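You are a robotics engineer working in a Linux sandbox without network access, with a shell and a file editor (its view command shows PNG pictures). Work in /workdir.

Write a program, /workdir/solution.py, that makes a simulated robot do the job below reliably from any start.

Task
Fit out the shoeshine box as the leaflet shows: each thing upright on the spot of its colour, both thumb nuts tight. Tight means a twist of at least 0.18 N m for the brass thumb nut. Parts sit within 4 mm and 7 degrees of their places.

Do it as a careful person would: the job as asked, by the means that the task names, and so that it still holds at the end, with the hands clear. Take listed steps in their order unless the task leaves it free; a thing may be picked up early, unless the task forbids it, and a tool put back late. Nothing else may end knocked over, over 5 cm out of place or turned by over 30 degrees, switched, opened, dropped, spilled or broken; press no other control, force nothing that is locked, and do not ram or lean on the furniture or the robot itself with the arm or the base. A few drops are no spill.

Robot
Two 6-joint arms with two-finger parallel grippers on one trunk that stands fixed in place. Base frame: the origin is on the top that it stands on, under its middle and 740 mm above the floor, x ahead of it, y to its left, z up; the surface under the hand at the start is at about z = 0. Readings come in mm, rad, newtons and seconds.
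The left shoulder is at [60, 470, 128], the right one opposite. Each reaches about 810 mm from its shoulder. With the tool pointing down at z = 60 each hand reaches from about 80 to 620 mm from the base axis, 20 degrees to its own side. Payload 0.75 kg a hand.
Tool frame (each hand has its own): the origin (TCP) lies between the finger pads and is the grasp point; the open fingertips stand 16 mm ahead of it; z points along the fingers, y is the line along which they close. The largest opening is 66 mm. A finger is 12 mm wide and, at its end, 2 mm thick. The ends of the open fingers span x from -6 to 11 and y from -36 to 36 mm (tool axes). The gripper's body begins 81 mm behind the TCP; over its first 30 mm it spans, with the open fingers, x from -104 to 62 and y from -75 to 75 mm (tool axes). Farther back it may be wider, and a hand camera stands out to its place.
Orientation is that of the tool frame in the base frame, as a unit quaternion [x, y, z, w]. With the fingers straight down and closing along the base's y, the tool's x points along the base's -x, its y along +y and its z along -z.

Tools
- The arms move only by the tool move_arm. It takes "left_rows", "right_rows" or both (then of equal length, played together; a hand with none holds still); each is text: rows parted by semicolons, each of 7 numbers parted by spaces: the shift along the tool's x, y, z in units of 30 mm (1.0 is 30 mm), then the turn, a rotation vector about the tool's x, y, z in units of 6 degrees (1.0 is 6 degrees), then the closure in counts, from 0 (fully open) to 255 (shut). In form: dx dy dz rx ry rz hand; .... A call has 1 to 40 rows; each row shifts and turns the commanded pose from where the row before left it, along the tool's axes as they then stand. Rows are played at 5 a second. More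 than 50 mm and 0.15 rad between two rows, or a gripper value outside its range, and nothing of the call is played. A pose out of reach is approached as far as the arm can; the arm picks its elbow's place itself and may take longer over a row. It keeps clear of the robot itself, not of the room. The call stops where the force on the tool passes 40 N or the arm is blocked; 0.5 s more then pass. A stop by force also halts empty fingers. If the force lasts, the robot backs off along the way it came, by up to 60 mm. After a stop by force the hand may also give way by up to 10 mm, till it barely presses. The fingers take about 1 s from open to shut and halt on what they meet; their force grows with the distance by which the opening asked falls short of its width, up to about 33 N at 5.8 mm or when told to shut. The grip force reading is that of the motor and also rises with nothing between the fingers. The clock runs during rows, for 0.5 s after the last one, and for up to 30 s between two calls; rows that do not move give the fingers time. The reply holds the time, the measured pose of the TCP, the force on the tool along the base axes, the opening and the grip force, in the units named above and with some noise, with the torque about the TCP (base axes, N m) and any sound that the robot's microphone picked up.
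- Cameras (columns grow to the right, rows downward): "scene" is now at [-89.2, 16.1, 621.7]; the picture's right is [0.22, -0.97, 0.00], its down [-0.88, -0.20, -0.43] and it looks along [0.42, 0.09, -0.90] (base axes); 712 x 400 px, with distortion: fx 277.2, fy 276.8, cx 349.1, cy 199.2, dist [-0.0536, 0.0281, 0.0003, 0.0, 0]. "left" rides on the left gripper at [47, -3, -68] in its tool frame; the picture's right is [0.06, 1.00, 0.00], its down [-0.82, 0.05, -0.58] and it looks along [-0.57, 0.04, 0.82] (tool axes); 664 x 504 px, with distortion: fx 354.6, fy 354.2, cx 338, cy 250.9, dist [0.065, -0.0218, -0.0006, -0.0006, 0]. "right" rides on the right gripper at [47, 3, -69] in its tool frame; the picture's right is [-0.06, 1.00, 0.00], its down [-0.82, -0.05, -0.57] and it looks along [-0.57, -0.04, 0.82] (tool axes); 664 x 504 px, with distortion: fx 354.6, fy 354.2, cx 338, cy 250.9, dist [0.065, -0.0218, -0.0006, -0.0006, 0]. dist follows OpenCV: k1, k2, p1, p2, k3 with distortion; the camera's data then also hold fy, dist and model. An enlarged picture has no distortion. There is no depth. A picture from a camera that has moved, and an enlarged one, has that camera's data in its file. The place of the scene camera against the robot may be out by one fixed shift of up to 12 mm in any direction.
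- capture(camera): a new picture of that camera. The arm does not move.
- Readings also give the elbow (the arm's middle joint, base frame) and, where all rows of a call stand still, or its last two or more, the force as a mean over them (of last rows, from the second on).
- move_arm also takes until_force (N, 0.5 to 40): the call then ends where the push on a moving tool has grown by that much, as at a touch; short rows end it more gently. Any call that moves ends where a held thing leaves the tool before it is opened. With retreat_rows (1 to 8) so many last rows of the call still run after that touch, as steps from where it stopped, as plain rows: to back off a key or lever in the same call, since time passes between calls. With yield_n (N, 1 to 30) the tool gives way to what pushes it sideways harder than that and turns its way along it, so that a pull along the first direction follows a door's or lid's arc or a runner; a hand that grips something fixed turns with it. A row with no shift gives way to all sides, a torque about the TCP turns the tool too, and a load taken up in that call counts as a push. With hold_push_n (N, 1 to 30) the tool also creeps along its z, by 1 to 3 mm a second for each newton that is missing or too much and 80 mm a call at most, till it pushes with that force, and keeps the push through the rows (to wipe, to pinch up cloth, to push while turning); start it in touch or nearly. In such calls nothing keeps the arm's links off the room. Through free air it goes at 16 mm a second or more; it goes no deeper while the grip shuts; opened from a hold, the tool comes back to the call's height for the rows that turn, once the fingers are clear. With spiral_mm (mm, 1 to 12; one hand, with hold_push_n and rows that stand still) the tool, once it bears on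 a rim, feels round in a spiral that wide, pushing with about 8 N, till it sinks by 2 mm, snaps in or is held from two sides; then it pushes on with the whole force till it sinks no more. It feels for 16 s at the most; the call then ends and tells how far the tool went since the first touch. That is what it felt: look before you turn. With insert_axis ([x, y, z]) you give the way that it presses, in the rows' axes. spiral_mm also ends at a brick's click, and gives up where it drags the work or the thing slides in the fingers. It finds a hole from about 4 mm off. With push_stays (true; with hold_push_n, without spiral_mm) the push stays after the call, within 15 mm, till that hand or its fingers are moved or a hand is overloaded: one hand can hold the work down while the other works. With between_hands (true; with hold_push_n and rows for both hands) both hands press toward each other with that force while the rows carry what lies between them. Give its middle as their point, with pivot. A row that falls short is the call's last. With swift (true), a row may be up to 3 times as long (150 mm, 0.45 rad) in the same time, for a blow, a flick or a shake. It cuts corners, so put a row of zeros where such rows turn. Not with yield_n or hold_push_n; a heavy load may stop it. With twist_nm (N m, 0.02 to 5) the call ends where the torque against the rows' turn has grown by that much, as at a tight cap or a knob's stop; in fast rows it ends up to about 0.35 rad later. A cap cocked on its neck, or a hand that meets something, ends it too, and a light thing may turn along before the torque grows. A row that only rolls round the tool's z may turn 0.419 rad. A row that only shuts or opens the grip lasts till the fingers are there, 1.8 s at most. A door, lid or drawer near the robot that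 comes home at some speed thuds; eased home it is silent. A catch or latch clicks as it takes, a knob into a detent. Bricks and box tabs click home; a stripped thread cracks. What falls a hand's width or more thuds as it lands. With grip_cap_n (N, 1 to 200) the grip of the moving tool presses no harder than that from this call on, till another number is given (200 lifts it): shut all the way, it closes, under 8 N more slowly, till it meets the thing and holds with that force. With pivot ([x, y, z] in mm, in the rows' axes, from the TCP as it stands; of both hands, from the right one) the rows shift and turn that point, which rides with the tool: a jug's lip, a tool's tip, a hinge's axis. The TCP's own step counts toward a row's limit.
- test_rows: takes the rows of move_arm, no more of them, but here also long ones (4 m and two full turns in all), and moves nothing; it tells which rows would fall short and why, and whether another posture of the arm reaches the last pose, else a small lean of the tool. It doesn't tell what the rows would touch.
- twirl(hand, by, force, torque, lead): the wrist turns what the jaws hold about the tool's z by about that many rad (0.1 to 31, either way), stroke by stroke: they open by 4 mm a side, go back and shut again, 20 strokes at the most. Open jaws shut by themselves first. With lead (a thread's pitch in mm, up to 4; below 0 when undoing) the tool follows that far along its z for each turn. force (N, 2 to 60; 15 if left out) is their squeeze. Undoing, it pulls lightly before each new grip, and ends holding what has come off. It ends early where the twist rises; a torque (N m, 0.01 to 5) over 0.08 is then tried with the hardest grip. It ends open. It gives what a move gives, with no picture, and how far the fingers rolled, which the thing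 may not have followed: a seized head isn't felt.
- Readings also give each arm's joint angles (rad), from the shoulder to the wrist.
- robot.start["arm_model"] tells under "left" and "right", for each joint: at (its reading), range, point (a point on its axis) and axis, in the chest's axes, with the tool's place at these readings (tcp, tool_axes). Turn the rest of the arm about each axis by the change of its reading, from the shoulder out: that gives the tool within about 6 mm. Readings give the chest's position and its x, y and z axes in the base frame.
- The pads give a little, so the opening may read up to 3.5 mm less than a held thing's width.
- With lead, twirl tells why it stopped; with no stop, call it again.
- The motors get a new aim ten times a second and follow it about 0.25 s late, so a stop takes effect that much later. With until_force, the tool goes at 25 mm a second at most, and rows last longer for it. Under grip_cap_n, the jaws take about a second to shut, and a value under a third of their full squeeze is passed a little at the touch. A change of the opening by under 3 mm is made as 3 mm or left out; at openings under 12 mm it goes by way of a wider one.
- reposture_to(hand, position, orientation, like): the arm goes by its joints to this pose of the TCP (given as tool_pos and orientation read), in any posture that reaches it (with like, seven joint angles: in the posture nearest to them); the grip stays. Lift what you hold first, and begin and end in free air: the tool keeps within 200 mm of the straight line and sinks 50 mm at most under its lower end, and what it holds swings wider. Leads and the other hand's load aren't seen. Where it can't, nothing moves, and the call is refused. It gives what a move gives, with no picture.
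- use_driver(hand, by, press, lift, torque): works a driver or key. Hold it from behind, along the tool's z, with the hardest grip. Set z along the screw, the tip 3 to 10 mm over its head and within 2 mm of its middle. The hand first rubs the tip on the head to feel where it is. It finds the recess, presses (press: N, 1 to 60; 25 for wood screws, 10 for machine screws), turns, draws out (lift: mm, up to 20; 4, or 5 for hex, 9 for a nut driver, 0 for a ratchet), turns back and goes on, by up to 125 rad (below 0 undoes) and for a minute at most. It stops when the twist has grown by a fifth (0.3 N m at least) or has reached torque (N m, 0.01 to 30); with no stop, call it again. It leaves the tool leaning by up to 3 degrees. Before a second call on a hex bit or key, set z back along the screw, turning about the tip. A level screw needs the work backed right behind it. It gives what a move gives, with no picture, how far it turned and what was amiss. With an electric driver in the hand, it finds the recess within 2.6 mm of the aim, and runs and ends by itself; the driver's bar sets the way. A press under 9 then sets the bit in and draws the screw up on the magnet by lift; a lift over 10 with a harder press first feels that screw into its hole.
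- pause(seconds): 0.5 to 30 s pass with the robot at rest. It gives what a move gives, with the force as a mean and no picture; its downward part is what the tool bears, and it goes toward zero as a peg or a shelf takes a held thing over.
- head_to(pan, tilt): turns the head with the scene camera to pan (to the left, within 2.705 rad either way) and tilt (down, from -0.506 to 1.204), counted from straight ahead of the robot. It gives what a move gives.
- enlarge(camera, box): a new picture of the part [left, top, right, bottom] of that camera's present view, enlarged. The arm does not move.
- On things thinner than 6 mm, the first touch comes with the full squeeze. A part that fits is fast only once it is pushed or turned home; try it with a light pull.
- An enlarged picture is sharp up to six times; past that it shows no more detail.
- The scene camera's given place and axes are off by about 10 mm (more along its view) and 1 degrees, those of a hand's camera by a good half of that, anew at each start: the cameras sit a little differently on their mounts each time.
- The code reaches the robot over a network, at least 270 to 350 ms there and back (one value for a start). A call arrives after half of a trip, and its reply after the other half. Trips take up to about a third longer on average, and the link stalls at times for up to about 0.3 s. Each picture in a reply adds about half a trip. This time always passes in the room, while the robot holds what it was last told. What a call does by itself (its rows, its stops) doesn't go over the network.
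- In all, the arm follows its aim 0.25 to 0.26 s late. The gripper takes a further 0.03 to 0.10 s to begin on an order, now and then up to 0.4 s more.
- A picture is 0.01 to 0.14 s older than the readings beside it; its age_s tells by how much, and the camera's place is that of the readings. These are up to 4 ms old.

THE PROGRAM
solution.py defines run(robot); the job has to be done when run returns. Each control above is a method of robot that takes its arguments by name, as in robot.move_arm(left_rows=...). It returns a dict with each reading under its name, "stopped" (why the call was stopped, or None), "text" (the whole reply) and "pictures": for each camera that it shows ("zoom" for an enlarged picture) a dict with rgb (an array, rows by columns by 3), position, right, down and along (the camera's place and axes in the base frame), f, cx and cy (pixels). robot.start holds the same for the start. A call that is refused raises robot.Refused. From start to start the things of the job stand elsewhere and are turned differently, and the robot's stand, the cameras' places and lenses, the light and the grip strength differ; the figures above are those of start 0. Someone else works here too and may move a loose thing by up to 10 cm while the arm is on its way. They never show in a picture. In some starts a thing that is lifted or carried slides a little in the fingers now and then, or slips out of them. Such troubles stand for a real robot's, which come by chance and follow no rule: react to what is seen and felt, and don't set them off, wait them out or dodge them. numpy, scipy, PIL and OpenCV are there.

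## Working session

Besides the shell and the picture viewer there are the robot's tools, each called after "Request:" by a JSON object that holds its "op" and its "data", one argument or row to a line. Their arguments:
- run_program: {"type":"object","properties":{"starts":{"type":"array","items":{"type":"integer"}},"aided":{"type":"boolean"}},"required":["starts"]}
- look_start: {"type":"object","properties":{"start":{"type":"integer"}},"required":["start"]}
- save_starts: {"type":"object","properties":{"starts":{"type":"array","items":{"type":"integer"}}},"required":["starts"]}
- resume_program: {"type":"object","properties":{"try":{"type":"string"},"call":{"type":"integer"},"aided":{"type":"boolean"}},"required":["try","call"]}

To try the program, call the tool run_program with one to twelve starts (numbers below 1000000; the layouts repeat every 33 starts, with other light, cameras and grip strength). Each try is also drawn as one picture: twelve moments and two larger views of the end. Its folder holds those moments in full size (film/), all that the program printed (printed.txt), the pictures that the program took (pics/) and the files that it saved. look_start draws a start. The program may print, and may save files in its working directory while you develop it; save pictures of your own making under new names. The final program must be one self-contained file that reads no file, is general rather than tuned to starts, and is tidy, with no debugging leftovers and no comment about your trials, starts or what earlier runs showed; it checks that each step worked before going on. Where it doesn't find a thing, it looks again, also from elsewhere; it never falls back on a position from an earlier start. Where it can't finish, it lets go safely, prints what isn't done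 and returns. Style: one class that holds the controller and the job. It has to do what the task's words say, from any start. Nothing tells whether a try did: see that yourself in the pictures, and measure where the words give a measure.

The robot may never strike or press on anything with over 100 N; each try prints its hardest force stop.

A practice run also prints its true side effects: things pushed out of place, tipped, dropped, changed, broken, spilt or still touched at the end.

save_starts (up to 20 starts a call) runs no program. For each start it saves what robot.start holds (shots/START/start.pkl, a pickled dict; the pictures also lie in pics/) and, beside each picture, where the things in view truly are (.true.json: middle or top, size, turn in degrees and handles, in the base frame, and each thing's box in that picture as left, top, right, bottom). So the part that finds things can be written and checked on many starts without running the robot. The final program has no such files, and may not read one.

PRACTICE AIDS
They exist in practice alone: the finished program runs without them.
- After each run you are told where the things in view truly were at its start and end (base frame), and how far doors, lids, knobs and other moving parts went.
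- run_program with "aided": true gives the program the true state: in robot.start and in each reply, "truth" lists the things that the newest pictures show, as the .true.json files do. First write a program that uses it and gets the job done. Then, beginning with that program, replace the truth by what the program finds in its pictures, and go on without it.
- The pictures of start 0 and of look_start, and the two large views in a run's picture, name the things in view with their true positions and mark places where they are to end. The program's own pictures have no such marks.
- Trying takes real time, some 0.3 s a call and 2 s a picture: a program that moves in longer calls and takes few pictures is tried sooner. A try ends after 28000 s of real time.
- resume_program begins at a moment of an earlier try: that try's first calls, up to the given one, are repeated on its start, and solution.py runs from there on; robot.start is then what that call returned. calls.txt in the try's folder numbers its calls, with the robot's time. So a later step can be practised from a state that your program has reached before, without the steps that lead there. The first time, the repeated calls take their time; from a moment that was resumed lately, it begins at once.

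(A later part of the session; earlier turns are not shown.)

```bash
cd /workdir; cat src/p4_control.py
```

```text
# ---------------------------------------------------------------------------- the job

ROW_UNITS = np.array([30, 30, 30] + [math.radians(6)] * 3)
ARM_DOUBT = np.array([0.03] * 6 + [0.008] * 4 + [3] * 3 + [0.01] * 3 + [5] * 3 + [0.012] * 3)
FIRM = (0.1, 0.1, 0.1, 0.001, 0.001, 0.001)
IN_SLOT = (1, 0.5, 0.1, 0.01, 0.002, 0.006)
NUDGED = (5, 5, 0, 0, 0, 0.03)
CREEP = (0.3, 0.2, 0.3, 0.003, 0.02, 0.003)
SLID = ((2.5, 0.5, 2.5, 0.01, 0.08, 0.01), (7, 1, 7, 0.03, 0.2, 0.03))
TURNED = (12, 1, 12, 0.03, 0.5, 0.03)
UPSET = ((4, 4, 0, 0, 0, 0.02), (4, 4, 8, 0.08, 0.08, 0.02))
SLANT = 0.45  # The long divider comes in turned by this much, to pass the posts.
PITCH, STROKE, TIGHT, WRIST_FRICTION = 1.25, 5.4, 0.18, 0.08


class Trouble(Exception):
    """A step did not go as planned."""


class ShoeshineJob:
    """Controls both arms and works through the leaflet."""

    def __init__(self, robot):
        self.robot = robot
        start = robot.start
        sizes = dict(jitter=6, scene=6, left=22, right=22)
        names = list(KINDS) + [hand + " fingers" for hand in HANDS]
        sizes.update(dict.fromkeys(names, 6))
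        ends = np.cumsum(list(sizes.values()))
        self.slot = {name: np.arange(end - sizes[name], end) for name, end in zip(sizes, ends)}
        self.state, self.doubt = np.zeros(ends[-1]), np.zeros((ends[-1], ends[-1]))
        self.things, self.arms, self.done = {}, {}, []
        self.missing, self.handled, self.failures = set(PLAINEST_FIRST), set(), Counter()
        self.edges, self.overview = np.array([640, 560]), None
        self.forget("scene", (10, 10, 14, 0.015, 0.015, 0.015))
        for name in PLAINEST_FIRST:
            self.note(name, None, np.eye(4), FIRM)
        for name, seat in IN_HOLDER.items():
            self.note(name, "holder", seat, IN_SLOT)
        for hand in HANDS:
            tool = self.read_pose(start, hand)
            self.arms[hand] = SimpleNamespace(
                shoulder=np.add(start["arm_model"][hand]["point"][1], start["chest position"]),
                mount=inverse(tool) @ camera_pose(start["pictures"][hand]),
                aim=tool, goal=tool, bias=np.zeros(6), closure=0, in_step=True,
                joints=None, opening=None, held=None, origin=None)
            self.forget(hand, ARM_DOUBT)
            self.note(hand + " fingers", hand, np.eye(4), FIRM)
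        self.read(start)

    # ------------------------------------------------------------------------ what is where

    def forget(self, name, spread):
        slot = self.slot[name]
        self.state[slot] = self.doubt[slot] = self.doubt[:, slot] = 0
        self.doubt[slot, slot] = np.square(spread)

    def loosen(self, name, spread):
        """Allows for an unseen shift and turn; for a held thing, along and about the pads."""
        slot = self.slot[name]
        moves = np.eye(len(slot)) * spread
        if name in KINDS and self.things[name].parent in HANDS:
            pads = inverse(self.things[name].pose) @ PADS
            moves = np.array([untwist(pads @ twist(1e-3 * move) @ inverse(pads)) * 1e3
                              for move in moves])
        self.doubt[np.ix_(slot, slot)] += moves.T @ moves

    def note(self, name, parent, pose, spread):
        """Notes a thing's pose in a hand, in the box or, with no parent, on the table."""
        self.things[name] = SimpleNamespace(parent=parent, pose=pose)
        self.forget(name, spread)

    def hand_over(self, name, parent, spread):
        """Notes that a thing now rides with another parent, from where it is."""
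        self.note(name, parent, inverse(self.where(parent)) @ self.where(name), spread)

    def where(self, name, state=None):
        """The true pose of a thing or a tool."""
        state = self.state if state is None else state
        if name is None:
            return np.eye(4)
        if name in HANDS:
            return self.frames(name, self.arms[name].joints, state)[2]
        thing = self.things[name]
        return self.where(thing.parent, state) @ thing.pose @ twist(state[self.slot[name]])

    def solids(self, name):
        if name in KINDS:
            return KINDS[name].solids
        return finger_solids(round(self.arms[self.things[name].parent].opening, 1))

    def riders(self, name):
        """The things that stand in the holder or the box, with their poses there."""
        return {other: thing.pose @ twist(self.state[self.slot[other]])
                for other, thing in self.things.items()
                if thing.parent == name and other not in self.missing}

    def frames(self, hand, joints, state=None):
        """The true frames of an arm's links when its joints read so."""
        errors = (self.state if state is None else state)[self.slot[hand]]
        base = shift(*self.arms[hand].shoulder) @ twist(errors[10:16])
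        return [base @ link for link in links((0, 0, 0), joints + joint_errors(errors, joints))]

    def solve(self, hand, tool):
        """The joint readings at which the tool truly has this pose; None if out of reach."""
        errors = self.state[self.slot[hand]]
        base = shift(*self.arms[hand].shoulder) @ twist(errors[10:16])
        true = joints_for(np.zeros(3), inverse(base) @ tool)
        joints = true - joint_errors(errors, true - errors[:6])
        return joints if (joints > LOWEST).all() and (joints < HIGHEST).all() else None

    def bodies(self, without=(), state=None):
        """All known things and the robot, as (pose, solids)."""
        gone = self.missing | set(without) & set(HANDS)
        bodies = [(self.where(name, state), self.solids(name)) for name, thing in self.things.items()
                  if name not in without and not gone & {name, thing.parent}]
        for hand, arm in self.arms.items():
            bodies.append((shift(*arm.shoulder[:2]), ARM_BASE))
            if hand not in without:
                bodies += zip(self.frames(hand, arm.joints, state), (LINK, LINK, HAND_BODY))
        return bodies + [(np.eye(4), POLE)]

    # ------------------------------------------------------------------------ looking

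    def snap(self, camera, around=None):
        """A new view; with around, one that is enlarged on these points."""
        if around is None:
            reply = self.robot.capture(camera=camera)
        else:
            wide = self.overview
            pixels = project(wide, apply(inverse(self.eye(wide)), around))
            size = np.array(wide.rgb.shape[1::-1])
            half = np.clip((np.ptp(pixels, axis=0) / size).max() * 0.55, 0.09, 0.49) * size
            middle = np.clip((pixels.min(0) + pixels.max(0)) / 2, half, size - half - 1)
            box = np.r_[middle - half, middle + half].round().astype(int).tolist()
            reply = self.robot.enlarge(camera=camera, box=box)
        view = make_view(camera, next(iter(reply["pictures"].values())))
        self.forget("jitter", (0.1, 0.1, 0.1, 0.0004, 0.0004, 0.0004))
        if camera in HANDS:
            arm = self.arms[camera]
            arm.joints = joints_for(arm.shoulder, view.pose @ inverse(arm.mount))
            self.loosen(camera, 0.004 * ARM_DOUBT)
        return view

    def eye(self, view, state=None):
        """The true pose of the camera that took the latest view."""
        state = self.state if state is None else state
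        errors = state[self.slot[view.camera]][-6:] + state[self.slot["jitter"]]
        if view.camera in HANDS:
            return self.where(view.camera, state) @ self.arms[view.camera].mount @ twist(errors)
        return view.pose @ twist(errors)

    def seen(self, view, name):
        """A thing's pose before a camera, and how that changes with each number of the state."""
        pose = inverse(self.eye(view)) @ self.where(name)
        chain = {"jitter", view.camera, name, self.things[name].parent} - {None}
        slope = np.zeros((6, len(self.state)))
        for index in np.concatenate([self.slot[link] for link in chain]):
            state = self.state.copy()
            state[index] += 1e-5
            slope[:, index] = untwist(inverse(self.eye(view, state) @ pose)
                                      @ self.where(name, state)) / 1e-5
        return pose, slope

    def fit(self, view, name):
        """Fits a thing's edges in a view, without taking the result in."""
        def others(move):
            state = self.state + gain @ move
            back = inverse(self.eye(view, state))
            return [(back @ pose, solids) for pose, solids in self.bodies([name, *riders], state)]

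        riders = self.riders(name) if name == "holder" else {}
        solids = self.solids(name) + [moved(body, pose) for rider, pose in riders.items()
                                      for body in self.solids(rider)]
        pose, slope = self.seen(view, name)
        prior = slope @ self.doubt @ slope.T
        gain = self.doubt @ slope.T @ np.linalg.inv(prior)
        fit = track(view, pose, solids, prior, others)
        if fit:
            fit.change, fit.gained = gain @ fit.move, gain @ (prior - fit.covariance) @ gain.T
            fit.merit = fit.share - 0.1 * max(0, fit.surprise - 3.5)
        return fit

    def measure(self, view, name, *spreads):
        """Takes in what a view tells of a thing: True if seen, False if missed, None if hidden.

        spreads tell how far it may have shifted unnoticed; that is believed if it fits better.
        """
        before, best = self.doubt, None
        for spread in (0, *spreads):
            self.doubt = before.copy()
            self.loosen(name, spread)
            fit = self.fit(view, name)
            if fit is None and best is None:
                break
            if fit and (best is None or fit.merit > best.merit + 0.07):
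                best, best.doubt = fit, self.doubt
            if best.merit > 0.9:
                break
        self.doubt = before
        if best is None or best.merit < 0.6:
            return best and False
        self.state += best.change
        self.doubt = (best.doubt - (best.gained + best.gained.T) / 2
                      + np.diag((0.02 * best.change) ** 2))
        return True

    def outline(self, *names):
        return np.vstack([apply(self.where(name), body.corners)
                          for name in names for body in self.solids(name)])

    def zoom(self, *names):
        return self.snap("scene", self.outline(*names))

    # ------------------------------------------------------------------------ finding

    def backdrop(self, view):
        """A view's tints, and for each pixel the depth of what is known to be there."""
        back = inverse(self.eye(view))
        bodies = [(back @ pose, solids) for pose, solids in self.bodies()]
        size = view.rgb.shape[1::-1]
        coarse = np.indices(np.add(size, 2) // 3).T * 3 + 1
        depth = cast(view, bodies, coarse.reshape(-1, 2))[0].reshape(coarse.shape[:2])
        depth = depth.astype(np.float32).repeat(3, 0).repeat(3, 1)[:size[1], :size[0]] * view.valid
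        table = list(product(range(0, 700, 12), range(-540, 580, 12), [0]))
        table = project(view, apply(back, table))
        return tints(view, table[sample(depth, table[None])[0] > 9e5]), depth

    def find_edges(self, view):
        """Sees where the table ends against the bluer wall, ahead and on the left."""
        tint, depth = self.backdrop(view)
        for axis, out, along in ((0, range(580, 860, 4), range(-540, 540, 10)),
                                 (1, range(500, 800, 4), range(150, 640, 5))):
            points = [[(a, b, 0) if axis == 0 else (b, a, 0) for b in along] for a in out]
            pixels = project(view, apply(inverse(self.eye(view)), points))
            blue = np.clip(sample(tint, pixels) @ (-1, 1, 0), 0, 0.1)
            free = sample(depth, pixels) > 9e5
            steps = ((blue[6:] - blue[:-6]) * free[6:] * free[:-6]).sum(1)
            if steps.max() > 0.5:
                self.edges[axis] = out[steps.argmax() + 3]

    def candidates(self, view, name):
        """The free places on the table at which a view shows the colours of a missing thing."""
        tint, depth = self.backdrop(view)
        back = inverse(self.eye(view))
        taken = height_maps(self.bodies(HANDS), self.edges + 60)[0][::2, ::2] > 3
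        grid = MAP_CORNER + 2 * MAP_CELL * np.indices(taken.shape[::-1]).T
        taken |= ((grid < (TABLE_NEAR, self.edges[1] - TABLE_WIDTH)) | (grid > self.edges + 60)).any(2)

        @lru_cache(maxsize=None)
        def shows(colour, z):
            seen = apply(back, np.dstack([grid, np.full(taken.shape, z)]))
            pixels = project(view, seen)
            behind = sample(depth, pixels)
            trust = (behind > seen[..., 2] - 5) * (seen[..., 2] > 20) * np.where(behind > 9e5, 1, 0.5)
            return 0.25 + trust * (likeness(sample(tint, pixels), colour) - 0.25)

        riders = self.riders(name)
        marks = [(colour, apply(pose, inside), apply(pose, np.reshape(outside, (-1, 3))))
                 for member, pose in {name: np.eye(4), **riders}.items()
                 for colour, inside, outside in KINDS[member].marks]
        return best_places(marks, 1 if riders else len(KINDS[name].turns), shows, taken)

    def suppose(self, view, name, pose):
        """Notes a thing near a pose: known across the camera's ray, and so only as well as that."""
        rough = not KINDS[name].round
        self.missing.discard(name)
        self.note(name, None, pose, (300, 300, 0.1, 0.002, 0.002, 0.001 + 0.04 * rough))
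        seen, slope = self.seen(view, name)
        across = np.c_[np.eye(2), -seen[:2, 3] / seen[2, 3]] @ seen[:3, :3] @ slope[:3]
        link = across @ self.doubt
        self.doubt = self.doubt - link.T @ np.linalg.solve(
            link @ across.T + (3.5 + 1.5 * rough) ** 2 * np.eye(2), link)

    def find_in_seats(self, view, name):
        """Searches the seats and slots in which a thing may have come to stand."""
        for parent, seat in self.berths(name):
            self.note(name, parent, seat, UPSET[1])
            close = self.zoom(name) if view.camera == "scene" else view
            fit = self.fit(close, name)
            if fit and fit.merit > 0.72 and len(fit.edges.found) > 30:
                self.missing.discard(name)
                return self.measure(close, name)
        return False

    def find(self, view, name):
        """Searches a view for a missing thing: by its colours first, then by its edges."""
        if name in self.handled and self.find_in_seats(view, name):
            return
        state, doubt, best = self.state, self.doubt, None
        places = self.candidates(view, name)
        for score, pose in places:
            if best and score < places[0][0] - 0.15:
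                break
            self.state, self.doubt = state.copy(), doubt.copy()
            self.suppose(view, name, pose)
            close = self.zoom(name) if view.camera == "scene" else view
            fit = self.fit(close, name)
            if fit and fit.merit > max(0.6, 1.25 - score) and (not best or fit.merit + score > best[0]):
                best = fit.merit + score, pose, close
        self.state, self.doubt = state, doubt
        self.missing.add(name)
        if best:
            self.suppose(view, name, best[1])
            self.measure(best[2], name)

    def look_for_missing(self, view):
        for _ in range(2):
            count = len(self.missing)
            for name in sorted(self.missing, key=[*PLAINEST_FIRST, *IN_HOLDER].index):
                self.find(view, name)
            if len(self.missing) == count:
                break

    def take_stock(self):
        """Checks from the head that all on the table still stands there, and finds what doesn't."""
        view = self.overview = self.snap("scene")
        for name in PLAINEST_FIRST:
            if name not in self.missing and self.things[name].parent is None:
                fit = self.fit(view, name)
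                if fit and fit.merit < 0.6 and self.measure(self.zoom(name), name, NUDGED) is False:
                    self.missing.add(name)
        self.look_for_missing(view)

    def review(self):
        """Checks from the head that the things done are still in their seats."""
        view = self.zoom("box")
        self.measure(view, "box", NUDGED)
        for name in list(self.done):
            fit = self.fit(view, name)
            if fit and fit.merit < 0.6 and self.measure(view, name, *UPSET) and not self.is_seated(name):
                self.done.remove(name)

    # ------------------------------------------------------------------------ moving

    @staticmethod
    def read_pose(reply, hand):
        pose = shift(*reply[hand + "_tool_pos"])
        pose[:3, :3] = Rotation.from_quat(reply[hand + "_orientation"]).as_matrix()
        return pose

    def read(self, reply):
        self.reply = reply
        for hand, arm in self.arms.items():
            arm.joints = joints_for(arm.shoulder, self.read_pose(reply, hand))
            arm.opening = reply[hand + "_opening"]

    def resync(self, hand):
        """After a stop, or a row that fell short, the robot aims at about where the tool is."""
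        arm = self.arms[hand]
        arm.aim = arm.goal = self.read_pose(self.reply, hand)
        arm.bias, arm.in_step = np.zeros(6), False

    def fall_in(self, hand):
        """Tells the robot its aim outright, since rows only add to whatever aim it has."""
        arm = self.arms[hand]
        with suppress(self.robot.Refused):
            self.read(self.robot.reposture_to(
                hand=hand, position=arm.aim[:3, 3].tolist(), like=self.reply[hand + "_joint angles"],
                orientation=Rotation.from_matrix(arm.aim[:3, :3]).as_quat().tolist()))
            arm.in_step = not self.reply["stopped"]

    def send(self, hand, aims, **options):
        """Plays these aims as rows; False if the robot stopped on the way."""
        arm, rows = self.arms[hand], []
        for aim in aims:
            way = untwist(inverse(arm.aim) @ aim)
            rolls = np.abs(way / ROW_UNITS)[:5].max() < 2e-4
            count = int(max(np.linalg.norm(way[:3]) / 45,
                            np.linalg.norm(way[3:]) / (0.41 if rolls else 0.14))) + 1
            for left in range(count, 0, -1):
                row = (untwist(inverse(arm.aim) @ aim) / left / ROW_UNITS).round(4)
                row[:5] *= not rolls
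                arm.aim = arm.aim @ twist(row * ROW_UNITS)
                rows.append(" ".join(f"{value:.4f}" for value in row) + f" {arm.closure}")
        for first in range(0, len(rows), 40):
            self.read(self.robot.move_arm(**{hand + "_rows": ";".join(rows[first:first + 40])},
                                          **options))
            if self.reply["stopped"] or "out of reach" in self.reply["text"]:
                self.resync(hand)
                return False
        return True

    def play(self, hand, path):
        """Moves through these joint readings, aiming beside them by the arm's present bias."""
        arm = self.arms[hand]
        goals = [links(arm.shoulder, joints)[2] for joints in path + path[-1:]]
        arm.goal = goals[-1]
        return self.send(hand, [shift(*goal[:3, 3]) @ twist(arm.bias) @ shift(*-goal[:3, 3]) @ goal
                                for goal in goals])

    def go(self, hand, path):
        if not self.play(hand, path):
            raise Trouble(f"the {hand} hand fell short: {self.reply['stopped'] or 'out of reach'}")

    def correct(self, hand, gain=1.0, height=True):
        """Adds to the bias what sag and friction have kept the tool short of its last goal."""
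        arm = self.arms[hand]
        now = links(arm.shoulder, arm.joints)[2]
        miss = np.r_[arm.goal[:3, 3] - now[:3, 3], 0.8 * untwist(arm.goal @ inverse(now))[3:]]
        miss[2] *= 0.8 * height
        limit = np.array([7, 7, 22, 0.035, 0.035, 0.035])
        arm.bias = np.clip(arm.bias + gain * miss, -limit, limit)

    def reach(self, hand, tool):
        joints = self.solve(hand, tool)
        if joints is None:
            raise Trouble(f"the {hand} arm cannot reach")
        return joints

    def line(self, hand, start, end, pace):
        """The joint readings along a straight line between two tool poses."""
        way = untwist(inverse(start) @ end)
        count = int(max(np.linalg.norm(way[:3]), 250 * np.linalg.norm(way[3:])) / pace) + 1
        return [self.reach(hand, slerp(start, end, (k + 1) / count)) for k in range(count)]

    def glide(self, hand, tool, pace=10.0):
        self.go(hand, self.line(hand, self.where(hand), tool, pace))

    def error(self, hand, tool):
        """How far the fingertips, or the thing they hold, are beside and above their place."""
        held = self.arms[hand].held
        now = self.where(hand)
        points = (apply(inverse(now) @ self.where(held), KINDS[held].skin) if held
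                  else apply(FINGERTIP, [(0, -25, 0), (0, 25, 0)]))
        miss = apply(now, points) - apply(tool, points)
        return np.hypot(miss[:, 0], miss[:, 1]).max(), miss[:, 2].mean()

    def lead(self, hand, tool):
        """How far above a pose the last goal lay."""
        arm = self.arms[hand]
        return self.error(hand, tool)[1] + arm.goal[2, 3] - links(arm.shoulder, arm.joints)[2][2, 3]

    def circling(self, hand, tool, height, sway=1.0, pace=0.3):
        """A path down onto a pose in small circles, which undo friction in joints and contacts."""
        waist, count = turn(z=self.arms[hand].joints[0]), max(12, int(height / pace))
        path = []
        for k in range(1, count + 1):
            size, left = sway * min(1, k / 3, (count - k) / 7), count - k
            aside = apply(waist, (1.6 * size * math.sin(1.3 * left),
                                  2.6 * size * math.sin(0.95 * left), height * left / count))
            path.append(self.reach(hand, shift(*tool[:3, 3] + aside)
                                   @ turn(z=0.012 * size * math.sin(0.7 * left))
                                   @ shift(*-tool[:3, 3]) @ tool))
        return path

    def shuffle(self, hand, tool, sway=1.0, pace=0.3):
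        self.go(hand, self.circling(hand, tool, self.lead(hand, tool), sway, pace))

    def align(self, hand, tool, beside, above=2.5):
        """Comes down onto a pose, better aimed each time, until the tool rests there."""
        for attempt in range(6):
            self.correct(hand, 1 if attempt < 2 else 0.6)
            way = self.line(hand, self.where(hand), shift(z=8) @ tool, 10)
            self.go(hand, way + self.circling(hand, tool, 8, pace=0.65))
            miss = self.error(hand, tool)
            if max(miss[0] / beside, abs(miss[1]) / above) < 1 + attempt / 5:
                break
        self.correct(hand, 0.5)

    def lower(self, hand, tool, steer=0.5, slack=0.8):
        """Goes straight down to a pose in short moves; False if something holds the tool up."""
        height, stalled = self.error(hand, tool)[1], 0
        asked = min(height, self.lead(hand, tool))
        while height > slack:
            force = self.reply[hand + "_contact_force"][2]
            if force > 20 or stalled > (3 if height < 1.8 else 8 if force > 9 else 16):
                return height < 1.8
            self.correct(hand, steer, height=False)
            step = max(1.5, min(0.6 * height, 5 if stalled else 12)) + (height - asked > 1.5)
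            start, asked = shift(z=asked) @ tool, asked - step
            if not self.play(hand, self.line(hand, start, shift(z=asked) @ tool, 4)):
                return False
            sunk, height = height - self.error(hand, tool)[1], self.error(hand, tool)[1]
            stalled = stalled + step - sunk if sunk < 0.3 * step else 0
        return True

    def spin(self, hand, angle, pace=0.4, **options):
        """Turns the last joint alone by this angle; False if the turn was stopped."""
        arm, count = self.arms[hand], math.ceil(abs(angle) / pace)
        arm.goal = arm.goal @ turn(z=angle)
        return self.send(hand, [arm.aim @ turn(z=angle * (k + 1) / count) for k in range(count)],
                         **options)

    def set_opening(self, hand, opening, wait=True):
        arm = self.arms[hand]
        arm.closure = int(np.interp(opening, *CLOSURES))
        if wait:
            self.send(hand, [arm.aim] * 2)
```

```bash
cd /workdir; cat src/p5_plan.py
```

```text
    # ------------------------------------------------------------------------ planning

    def ground(self, hand, *without):
        return height_maps(self.bodies((hand, *without)), self.edges)

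    def room(self, hand, joints, ground, opening, load=None, floor=1):
        """The margin that arm, hand and load keep from everything at these joints."""
        upper, fore, tool = self.frames(hand, joints)
        shoulder = self.arms[hand].shoulder
        if math.dist(tool[:2, 3], shoulder[:2]) < 280:
            x, y, z = apply(links(shoulder * (0, 0, 1), joints)[2], hand_skin(round(opening))).T
            if (np.hypot(x, y) < np.interp(z, *KEEP_OUT)).any():
                return 0
        points = [apply(upper, UPPER_ARM_BACK), apply(fore, FOREARM_UNDERSIDE),
                  apply(tool, hand_skin(round(opening)))]
        if load is not None:
            points.append(apply(tool, load))
        return clearance(ground, np.vstack(points), floor)

    def raised(self, hand, joints, height):
        """A path that lifts the tool straight up and, at the end of its reach, from the shoulder."""
        tool, path = self.frames(hand, joints)[2], [joints]
        count = math.ceil(height / 20)
        for k in range(1, count + 1):
            step = self.solve(hand, shift(z=height * k / count) @ tool)
            if step is None or np.abs(step - path[-1]).max() > 0.2:
                step = path[-1] - (0, height / count / 520, 0, 0, 0, 0)
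            path.append(step)
        return path

    @staticmethod
    def sweep(start, end):
        count = int(np.linalg.norm((end - start) * LEVERS) / 32) + 1
        return [start + (end - start) * (k + 1) / count for k in range(count)]

    def route(self, hand, goal, opening, margin):
        """A clear path of joint readings: up, across, if need be drawn in or out, and down."""
        arm = self.arms[hand]
        ground, load = self.ground(hand), None
        if arm.held:
            load = apply(inverse(self.where(hand)) @ self.where(arm.held), KINDS[arm.held].skin)

        def clear(path, least):
            return all(self.room(hand, joints, ground, opening, load, 2 * least - 8) >= least
                       for joints in path)

        def climbs(joints):
            least = min(self.room(hand, joints, ground, opening, load), 4)
            paths = [self.raised(hand, joints, height) for height in (0, 30, 60, 100, 140, 190, 250)]
            return [path for path in paths if clear(path[-1:], margin) and clear(path[1:], least)]

        pairs = sorted(product(climbs(arm.joints), climbs(goal)),
                       key=lambda pair: len(pair[0]) + len(pair[1]))
        for drawn, (up, down) in product((0, 0.3, -0.3, 0.6), pairs):
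            inward = np.array([0, -drawn, drawn, 0, 0, 0])
            corners = [up[-1]] + [up[-1] + inward, down[-1] + inward] * (drawn != 0) + [down[-1]]
            across = [joints for start, end in zip(corners, corners[1:])
                      for joints in self.sweep(start, np.clip(end, LOWEST, HIGHEST))]
            if clear(across[len(across) // 2:][:1], margin) and clear(across, margin):
                return up[1:] + up[-1:] + across + down[::-1]
        return None

    def way_to(self, hand, tool, margins=(40, 26, 14, 8)):
        """The path to a pose that keeps the widest of these margins; None if there is none."""
        arm, goal = self.arms[hand], self.solve(hand, tool)
        opening = max(arm.opening, np.interp(-arm.closure, np.negative(CLOSURES[1]), CLOSURES[0]))
        paths = (self.route(hand, goal, opening, margin) for margin in margins if goal is not None)
        return next(filter(None, paths), None)

    def follow(self, hand, path):
        """Takes the hand along a path; if it is held up there, back the way it came."""
        arm = self.arms[hand]
        if path is None:
            raise Trouble(f"the {hand} hand has no clear way")
        if not arm.in_step:
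            self.fall_in(hand)
        arm.bias = np.zeros(6)
        if not self.play(hand, path):
            reached = np.linalg.norm((path - arm.joints) * LEVERS, axis=1).argmin()
            self.play(hand, path[reached::-1])
            raise Trouble(f"the {hand} arm was held up on its way")

    def travel(self, hand, tool, margins=(40, 26, 14, 8)):
        self.follow(hand, self.way_to(hand, tool, margins))

    def facing(self, hand, place, yaw=0.0, lean=0.0):
        """The tool's turn, fingers down, leaning toward a heading counted from the shoulder's."""
        x, y = np.subtract(place[:2], self.arms[hand].shoulder[:2])
        return turn(z=math.atan2(y, x) + yaw) @ turn(y=np.pi - lean)

    def viewpoint(self, hand, place, facing, distance, ground, margin=14):
        """The nearest clear tool pose, so turned, that has this place in the hand's picture."""
        sight = self.arms[hand].mount @ turn(x=0.15)
        for back in range(distance, distance + 160, 20):
            tool = shift(*place) @ facing @ shift(*-apply(sight, (0, 0, back)))
            joints = self.solve(hand, tool)
            if joints is not None and self.room(hand, joints, ground, 66) >= margin:
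                return tool
        return None

    def park(self, hand):
        side = np.sign(self.arms[hand].shoulder[1])
        place = self.arms[hand].shoulder + (250, -20 * side, 160)
        tool = shift(*place) @ self.facing(hand, place)
        if np.linalg.norm(self.where(hand)[:3, 3] - place) > 40:
            self.travel(hand, tool)

    def strain(self, hand, tool, ground, opening, rise):
        """How awkward a tool pose is that has to be reached from rise above it."""
        low = self.solve(hand, tool)
        high = None if low is None else self.solve(hand, shift(z=rise) @ tool)
        room = 0 if high is None else self.room(hand, low, ground, opening)
        if not room or not self.room(hand, high, ground, opening):
            return np.inf
        cramped = max(0, (175 - math.dist(tool[:2, 3], self.arms[hand].shoulder[:2])) / 3,
                      115 - math.hypot(*tool[:2, 3]))
        play = min(np.min([low, high] - LOWEST), np.min(HIGHEST - [low, high]))
        return (9 / room ** 2 + (cramped / 8) ** 2 + 0.015 / play ** 2
                + 10 * max(0, 0.9 - min(low[2], high[2])) ** 2
                + 1.5 * (np.pi - tilt_of(tool)) ** 2 + 0.03 * low[5] ** 2 + 0.3 * low[3] ** 2)

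    def strains(self, hand, name, pose, grasp, ground, seating):
        """The strain with which a grasp serves a thing at a pose, for each turn that is alike."""
        sort = KINDS[name]
        opening = sort.width + (7 if seating else 12)
        rise = sort.gates[0] + 20 if seating else max(sort.top - sort.tip + 24, 36)
        return [self.strain(hand, pose @ spin @ grasp, ground, opening, rise) for spin in sort.turns]

    def vacant(self, name, parent, seats):
        """Those of these seats in the box or the holder that no thing of this sort has taken."""
        taken = [pose[:3, 3] for other, pose in self.riders(parent).items()
                 if other != name and (parent == "holder" or KINDS[other] is KINDS[name])]
        return [(parent, seat) for seat in seats
                if all(np.linalg.norm(seat[:3, 3] - place) > 15 for place in taken)]

    def berths(self, name):
        """The free seats in the box and, for a divider, the free slots in the holder."""
        slots = self.vacant(name, "holder", IN_HOLDER.values()) if name in IN_HOLDER else []
        return [place for place in slots + self.vacant(name, "box", KINDS[name].seats)
                if place[0] not in self.missing]

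    def home(self, name):
        """The thing's seat. Of two, the right one is filled first, by way of the left if need be."""
        seats = self.vacant(name, "box", KINDS[name].seats)
        if self.on_stud(name):
            return min(seats, key=lambda place: np.linalg.norm(place[1] - self.in_box(name)))
        first = max if KINDS[name] is NUT else min
        return first(seats, key=lambda place: (self.where("box") @ place[1])[1, 3])

    def on_stud(self, name):
        return KINDS[name] is NUT and self.things[name].parent == "box"

    def stops(self, name):
        """Where a thing may be set down in between: a slot, or table room that both arms reach."""
        sort = KINDS[name]
        if name in IN_HOLDER:
            return self.berths(name)
        maps, spots = height_maps(self.bodies((name, *HANDS)), self.edges), []
        for x, y, yaw in product(range(110, 480, 20), range(-300, 320, 20),
                                 (0,) if sort.round else (0, 0.8, 1.6, 2.4)):
            pose = shift(x, y) @ turn(z=yaw)
            room = clearance(maps, apply(pose, sort.skin), -1)
            if room >= 14:
                spots.append((math.hypot(x - 60, 470 + abs(y)) - 6 * room, pose))
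        chosen = []
        for _, pose in sorted(spots, key=lambda spot: spot[0]):
            if all(np.linalg.norm(pose[:2, 3] - other[:2, 3]) > 50 for other in chosen):
                chosen.append(pose)
        return [(None, pose) for pose in chosen[:6]]

    def plan(self, name):
        """Chooses hand and grasp for a thing, and whether it goes to its seat or to a stop first."""
        sort, home = KINDS[name], self.home(name)
        ground = height_maps(self.bodies((name, *HANDS)), self.edges)
        ways = list(product(HANDS, range(len(sort.grasps))))
        leans = np.array([np.pi - tilt_of(sort.grasps[k]) for _, k in ways])
        levers = np.array([sort.grasps[k][0, 3] * (not sort.round) for _, k in ways])
        extra = (levers / 90) ** 2 + [1.5 * self.failures[name, hand, k] for hand, k in ways]

        def survey(pose, seating):
            return np.array([self.strains(hand, name, pose, sort.grasps[k], ground, seating)
                             for hand, k in ways])

        takes = survey(self.where(name), False)
        puts = (survey(self.where("box") @ home[1], True).min(1) + extra
                + 30 * leans * (sort is NUT) + (levers / 80) ** 6)
        costs, stops = takes.min(1) + puts, []
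        detours = np.full(len(ways), np.inf)
        for parent, seat in self.stops(name) if costs.min() > 2.5 and not self.on_stud(name) else ():
            there = survey(self.where(parent) @ seat, parent == "box").min(1)
            stops.append((parent, seat, (there + puts).min()))
            detours = np.minimum(detours, takes.min(1) + there + extra + stops[-1][2] + 1)
        direct = costs.min() <= detours.min()
        costs = costs if direct else detours
        hand, k = ways[costs.argmin()]
        return SimpleNamespace(
            name=name, hand=hand, way=k, direct=direct, places=[(*home, 0)] if direct else stops,
            cost=costs.min(), grasp=sort.turns[takes[costs.argmin()].argmin()] @ sort.grasps[k])
```

```bash
cd /workdir; cat src/p6_job.py src/p9_run.py
```

```text
    # ------------------------------------------------------------------------ handling

    def inspect(self, hand, name, spreads=(), facing=None):
        """Looks at a thing from close by, if need be from a second side; gives what measure gives."""
        place, parent = apply(self.where(name), (0, 0, KINDS[name].top / 2)), self.things[name].parent
        ground, looks = self.ground(hand), []
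        facings = [self.facing(hand, place, yaw, lean) for yaw, lean
                   in ((0, 0.1), (0, 0.35), (0.9, 0.3), (-0.9, 0.3), (0, -0.25), (0, 0.6))]
        self.set_opening(hand, 66, wait=False)
        for turned in facings if facing is None else [facing] + facings:
            tool = self.viewpoint(hand, place, turned, 190, ground)
            path = tool is not None and self.way_to(hand, tool)
            if path:
                self.follow(hand, path)
                view = self.snap(hand)
                if parent:
                    self.loosen(parent, (0.4, 0.4, 0, 0, 0, 0.002))
                    self.measure(view, parent, NUDGED)
                looks.append(self.measure(view, name, *spreads))
                if looks[-1] or len(looks) > 1:
                    break
        return True if True in looks else False if False in looks else None

    def lose(self, name):
        """Notes that a thing, or the holder that it stood in, has to be looked for."""
        parent = self.things[name].parent
        self.missing.add(parent if parent == "holder" else name)
        raise Trouble(f"the {name} is not where it was")

    def fetch(self, name, plan):
        """Grips a thing and lifts it."""
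        hand, sort = plan.hand, KINDS[name]
        arm = self.arms[hand]
        self.loosen(self.things[name].parent or name, (2, 2, 0, 0, 0, 0.01 * (not sort.round)))
        facing = self.where(name) @ plan.grasp
        facing[:3, 3] = 0
        if self.inspect(hand, name, [NUDGED], facing) is False:
            self.lose(name)
        rise = sort.top - sort.tip + 8
        self.set_opening(hand, sort.width + 12, wait=False)
        self.travel(hand, shift(z=rise + 14) @ self.where(name) @ plan.grasp, (14, 8, 4))
        self.loosen(name, (0.7, 0.7, 0.3, 0, 0, 0.003 * (not sort.round)))
        if self.measure(self.snap(hand), name, NUDGED) is False:
            self.lose(name)
        tool = self.where(name) @ plan.grasp
        self.align(hand, shift(z=rise) @ tool, 1.2)
        if not self.lower(hand, tool):
            raise Trouble(f"the fingers met something at the {name}")
        self.set_opening(hand, 0)
        if abs(arm.opening - sort.width + 1) > 5:
            raise Trouble(f"the fingers missed the {name}")
        parent = self.things[name].parent
        arm.origin = parent, inverse(self.where(parent)) @ self.where(name)
        self.hand_over(name, hand, (1, 0.7, 1, 0.025, 0.04, 0.02))
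        arm.held = name
        self.handled.add(name)
        self.glide(hand, shift(z=32) @ self.where(hand))
        self.check_hold(hand)

    def check_hold(self, hand):
        """Makes sure that the hand still has its thing, and sees how it holds it."""
        arm = self.arms[hand]
        name = arm.held
        if arm.opening < KINDS[name].width - 4.5:
            raise Trouble(f"the {name} has slipped out")
        view = self.snap(hand)
        before = self.where(name)
        self.loosen(name, CREEP)
        if (self.measure(view, name, *SLID) is False
                or tilt_of(inverse(before) @ self.where(name)) > 0.14):
            raise Trouble(f"the {name} has turned in the fingers")
        return view

    def present(self, hand):
        """Holds a thing up to the head camera, side on, to see how it lies in the fingers."""
        name = self.arms[hand].held
        place = np.array([290, math.copysign(150, self.arms[hand].shoulder[1]), 310])
        x, y, _ = place - self.overview.pose[:3, 3]
        for side in (1, -1):
            path = self.way_to(hand, shift(*place) @ turn(z=math.atan2(y, x) + side * np.pi / 2)
                               @ turn(y=np.pi))
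            if path:
                self.follow(hand, path)
                reach = np.linalg.norm(self.outline(name) - place, axis=1).max()
                view = self.snap("scene", place + 1.2 * reach * np.vstack([np.eye(3), -np.eye(3)]))
                self.measure(view, hand + " fingers")
                self.loosen(name, SLID[0])
                if self.measure(view, name, SLID[1], TURNED):
                    self.measure(self.snap(hand), name)
                    return

    def sight(self, hand, parent):
        """Measures the held thing and what it is to go into, from the hand and from the head."""
        name = self.arms[hand].held
        view = self.check_hold(hand)
        if parent is None:
            return
        self.loosen(parent, (0.4, 0.4, 0, 0, 0, 0.002))
        near = self.measure(view, parent, NUDGED)
        view = self.zoom(parent, name)
        if not self.measure(view, parent, NUDGED) and not near:
            self.missing.add(parent)
            raise Trouble(f"the {parent} is not where it was")
        if not KINDS[name].round and self.measure(view, name, *SLID) is False:
            raise Trouble(f"the {name} has turned in the fingers")

    def holding_at(self, hand, pose):
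        """The tool's pose at which the thing that it holds has this one."""
        return pose @ inverse(self.where(self.arms[hand].held)) @ self.where(hand)

    def bring(self, hand, places):
        """Takes the held thing over the best (parent, seat, cost) with a clear way; gives that place."""
        arm, ground = self.arms[hand], self.ground(hand)
        sort, grasp, options = KINDS[arm.held], self.holding_at(hand, shift(z=4)), []
        for parent, seat, cost in places:
            pose = self.where(parent) @ seat
            strains = self.strains(hand, arm.held, pose, grasp, ground, parent == "box")
            for spin, strain in zip(sort.turns, strains):
                if strain + cost < np.inf:
                    swing = self.solve(hand, pose @ spin @ grasp)[5] - arm.joints[5]
                    options.append((strain + cost + abs(swing) * (grasp[0, 3] / 130) ** 2,
                                    parent, seat @ spin))
        for _, parent, seat in sorted(options, key=lambda option: option[0])[:5]:
            gate = sort.gates[0] if parent == "box" else 14
            slant = turn(z=SLANT * (arm.held == "long divider" and parent == "box"))
            for extra in (35, 20):
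                over = shift(z=gate + extra) @ self.where(parent) @ seat @ slant
                path = self.way_to(hand, self.holding_at(hand, over))
                if path:
                    self.follow(hand, path)
                    return parent, seat
        raise Trouble(f"the {arm.held} cannot be set down as it is held")

    def put(self, hand, parent, seat):
        """Sets the held thing down from just above: in the box, in the holder or on the table."""
        name = self.arms[hand].held
        sort = KINDS[name]
        gates = sort.gates if parent == "box" else (14,)
        swing = SLANT * (name == "long divider" and parent == "box")

        def target(height, yaw=0.0):
            return self.holding_at(hand, shift(z=height) @ self.where(parent) @ seat @ turn(z=yaw))

        def height():
            under = sort.skin[sort.skin[:, 2] < 0.1]
            return apply(inverse(self.where(parent) @ seat) @ self.where(name), under)[:, 2].max()

        self.sight(hand, parent)
        if parent is None or sort.round and sort is not NUT:
            self.align(hand, target(gates[0] + 6), 2)
            self.lower(hand, target(12), slack=2)
            self.sight(hand, parent)
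            self.align(hand, target(1.7), 1 if parent else 3, 1.3)
            self.lower(hand, target(0), 0, 3)
            return
        self.align(hand, target(gates[0] + 7 + 20 * swing, 0.55 * swing), 0.8)
        if swing:
            self.glide(hand, target(gates[0] + 7), 5)
        for attempt in range(5):
            self.sight(hand, parent)
            for gate in gates:
                self.shuffle(hand, target(gate - 6), 1 + 0.15 * attempt)
                self.sight(hand, parent)
                if height() > gate - 2:
                    break
            else:
                if sort is not NUT:
                    self.shuffle(hand, target(2), 0.7, 1)
                    self.lower(hand, target(0), 0, 0.3)
                return
            self.glide(hand, shift(z=gates[0] + 14 - height()) @ self.where(hand), 5)
            self.sight(hand, parent)
            self.align(hand, target(gates[0] + 7), 0.8)
        raise Trouble(f"the {name} does not go in")

    def release(self, hand, parent, seat):
        """Lets go of a thing, which is taken to come to rest upright, and lifts the hand clear."""
        arm = self.arms[hand]
        name, arm.held = arm.held, None
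        sort = KINDS[name]
        rest = level(inverse(self.where(parent)) @ self.where(name), seat[2, 3])
        self.note(name, parent, rest, (1.5, 1.5, 0.2, 0.003, 0.003, 0.015))
        self.set_opening(hand, sort.width + 8)
        self.play(hand, self.raised(hand, arm.joints, sort.top - sort.tip + 20)[1:])

    def regrip(self, hand, name):
        """Opens, turns the wrist far back and takes a nut on its stud afresh."""
        self.set_opening(hand, 44)
        self.spin(hand, -STROKE / 2 - self.arms[hand].joints[5])
        self.loosen("box", (1, 1, 0, 0, 0, 0.005))
        self.loosen(name, (0, 0, 1, 0, 0, 0))
        view = self.snap(hand)
        self.measure(view, "box", NUDGED)
        seen = self.measure(view, name, (0, 0, 4, 0, 0, 0))
        tool = (shift(*apply(self.where(name), (0, 0, 6 + FINGERTIP[2, 3])))
                @ turn(z=yaw_of(self.where(hand) @ turn(y=np.pi))) @ turn(y=np.pi))
        beside, above = self.error(hand, tool)
        if not seen or beside > 9 and above < 12:
            raise Trouble(f"the {name} is not between the fingers")
        self.align(hand, tool, 1.5)
        self.set_opening(hand, 0)
        if abs(self.arms[hand].opening - NUT.width + 1) > 5:
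            raise Trouble(f"the fingers missed the {name}")
        self.play(hand, [self.reach(hand, shift(z=-1.5) @ tool)])

    def bears_twist(self, hand):
        """Turns on little by little; True as soon as the nut steadily bears the twist asked for."""
        twists = [0.0]
        while len(twists) < 24 and min(twists[-2:]) < TIGHT + WRIST_FRICTION:
            self.spin(hand, 0.06 if twists[-1] < TIGHT + WRIST_FRICTION else 0.01)
            twists.append(self.robot.pause(seconds=0.5)[hand + "_moment"][2])
        return min(twists[-2:]) >= TIGHT + WRIST_FRICTION

    def tighten(self, hand, name, seat):
        """Runs a nut down its stud stroke by stroke, slowly at the end, until it is tight."""
        arm = self.arms[hand]
        arm.held = None
        height = self.in_box(name)[2, 3] - BAR_TOP
        self.note(name, "box", shift(z=height) @ seat, (0.3, 0.3, 1.5, 0.005, 0.005, 0.001))
        stopped = tight = False
        for _ in range(16):
            self.regrip(hand, name)
            height, start = self.in_box(name)[2, 3] - BAR_TOP, arm.joints[5]
            if stopped:
                tight, stopped = self.bears_twist(hand), False
                if tight:
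                    break
            else:
                stopped = not self.spin(hand, STROKE / 2 - start, 0.4 if height > 3 else 0.14,
                                        twist_nm=0.15)
            self.things[name].pose[2, 3] -= PITCH * (arm.joints[5] - start) / (2 * np.pi)
        self.set_opening(hand, 44)
        self.play(hand, self.raised(hand, arm.joints, 35)[1:])
        if not tight or height > 2.5:
            raise Trouble(f"the {name} does not get tight")

    def in_box(self, name):
        return inverse(self.where("box")) @ self.where(name)

    # ------------------------------------------------------------------------ the leaflet's steps

    def tour(self, hand, stations):
        """Takes a hand's camera to (place, yaw, lean) one by one, and looks for what is missing."""
        ground, seen = self.ground(hand), 0
        for place, yaw, lean in stations:
            tool = self.viewpoint(hand, place, self.facing(hand, place, yaw, lean), 330, ground, 26)
            if tool is not None:
                self.travel(hand, tool, (40, 26))
                view = self.snap(hand)
                self.measure(view, hand + " fingers")
                seen += "box" not in self.missing and bool(self.measure(view, "box"))
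                self.look_for_missing(view)
        return seen

    def search_table(self):
        """Looks over the whole table with the hands' cameras until nothing is missing."""
        for hand, side in (("right", -1), ("left", 1)):
            for x, y in ((230, 200), (450, 60), (480, 400), (230, 520), (90, 150)):
                if self.missing:
                    self.tour(hand, [((x, side * y, 30), 0, 0.2)])
            self.park(hand)

    def survey(self):
        """Finds the room and all things, and learns each arm's errors from views of the box."""
        for hand in HANDS:
            self.park(hand)
        self.read(self.robot.head_to(pan=0.0, tilt=1.0))
        self.take_stock()
        self.find_edges(self.overview)
        if "box" in self.missing:
            self.search_table()
        if "box" in self.missing:
            raise Trouble("the box is not to be found")
        place = apply(self.where("box"), (0, 0, 30))
        for hand in HANDS[::-1]:
            postures = ((0, 0.3), (0.9, 0.1), (0.3, -0.15), (-0.9, 0.1), (-0.4, 0.5), (0.4, 0.5))
            if self.tour(hand, [(place, yaw, lean) for yaw, lean in postures]) < 2:
                raise Trouble(f"the {hand} hand does not get the box into view")
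            self.park(hand)
        self.take_stock()
        self.find_edges(self.overview)
        self.search_table()

    def is_seated(self, name):
        sort = KINDS[name]
        for seat, spin in product(sort.seats, sort.turns):
            miss = inverse(seat @ spin) @ self.in_box(name)
            if (math.hypot(*apply(miss, (0, 0, sort.top / 2))[:2]) < 2.8
                    and np.abs(apply(miss, sort.skin) - sort.skin)[:, 2].max() < 3.5
                    and (sort.round or abs(yaw_of(miss)) < 0.09)):
                return True
        return False

    def carry(self, plan):
        """Brings a thing to its seat or to a stop; True if it is then seen to sit in its seat."""
        name, hand, (parent, seat, _) = plan.name, plan.hand, plan.places[0]
        self.park(HANDS[hand == "left"])
        if self.on_stud(name):
            self.set_opening(hand, 44, wait=False)
            self.travel(hand, shift(z=30) @ self.where(name) @ plan.grasp)
        else:
            self.fetch(name, plan)
            parent, seat = self.bring(hand, plan.places)
            self.put(hand, parent, seat)
        if KINDS[name] is NUT and plan.direct:
            self.tighten(hand, name, seat)
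        else:
            self.release(hand, parent, seat)
        if self.inspect(hand, name, UPSET) is False:
            self.lose(name)
        if parent and not KINDS[name].round:
            view = self.zoom(parent, name)
            self.measure(view, parent, NUDGED)
            self.measure(view, name, *UPSET)
        return plan.direct and self.is_seated(name)

    def set_aside(self, hand):
        """Sets the held thing down at a stop, where it came from or, failing those, straight below."""
        arm = self.arms[hand]
        name = arm.held
        self.play(hand, self.raised(hand, arm.joints, 40)[1:])
        self.take_stock()
        for attempt in range(3):
            with suppress(Trouble):
                self.present(hand)
                places = [arm.origin] if attempt == 1 else self.stops(name) + [arm.origin]
                parent, seat = self.bring(hand, [(*place, 0) for place in places])
                self.put(hand, parent, seat)
                self.release(hand, parent, seat)
                return
        with suppress(Trouble):
            self.lower(hand, shift(z=-self.outline(name)[:, 2].min()) @ self.where(hand))
        self.release(hand, None, np.eye(4))
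        self.missing.add(name)

    def recover(self):
        """After trouble: sets down what a hand still holds and takes both hands out of the way."""
        for hand, arm in self.arms.items():
            if arm.held and arm.opening < KINDS[arm.held].width - 4.5:
                self.hand_over(arm.held, None, FIRM)
                self.missing.add(arm.held)
                arm.held = None
            if arm.held:
                self.set_aside(hand)
            elif arm.closure:
                self.set_opening(hand, min(66, arm.opening + 6))
                self.play(hand, self.raised(hand, arm.joints, 60)[1:])
                self.set_opening(hand, 66)
        for hand in HANDS:
            self.park(hand)

    def to_do(self):
        return [name for name in STEPS if name not in self.done]

    def take_step(self):
        """Makes one attempt at the next step of the leaflet."""
        if self.to_do()[0] == "bar":
            self.recover()
        self.take_stock()
        if self.done and "bar" not in self.done and "box" not in self.missing:
            self.review()
        names = [name for name in self.to_do() if KINDS[name] is KINDS[self.to_do()[0]]]
        if self.missing & {"box", *names, *(self.things[name].parent for name in names)}:
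            self.recover()
            self.search_table()
        plans = [self.plan(name) for name in names
                 if not self.missing & {"box", name, self.things[name].parent}]
        if not plans:
            raise Trouble(f"the {names[0]} is not to be found")
        plan = min(plans, key=lambda plan: plan.cost)
        if plan.cost == np.inf:
            raise Trouble(f"no hand can bring the {plan.name} to its place")
        self.failures[plan.name, plan.hand, plan.way] += 1
        if self.carry(plan):
            self.done.append(plan.name)

    def run(self):
        attempts, surveyed = Counter(), False
        while self.to_do() and attempts[self.to_do()[0]] < 10:
            attempts[self.to_do()[0]] += 1
            try:
                if not surveyed:
                    self.survey()
                    surveyed = True
                self.take_step()
            except (Trouble, self.robot.Refused) as trouble:
                print("Setback:", trouble)
                with suppress(Trouble, self.robot.Refused):
                    self.recover()
        with suppress(Trouble, self.robot.Refused):
            self.recover()
        print("Not done: " + ", ".join(self.to_do()) if self.to_do() else "The box is fitted out.")


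def run(robot):
    ShoeshineJob(robot).run()
```

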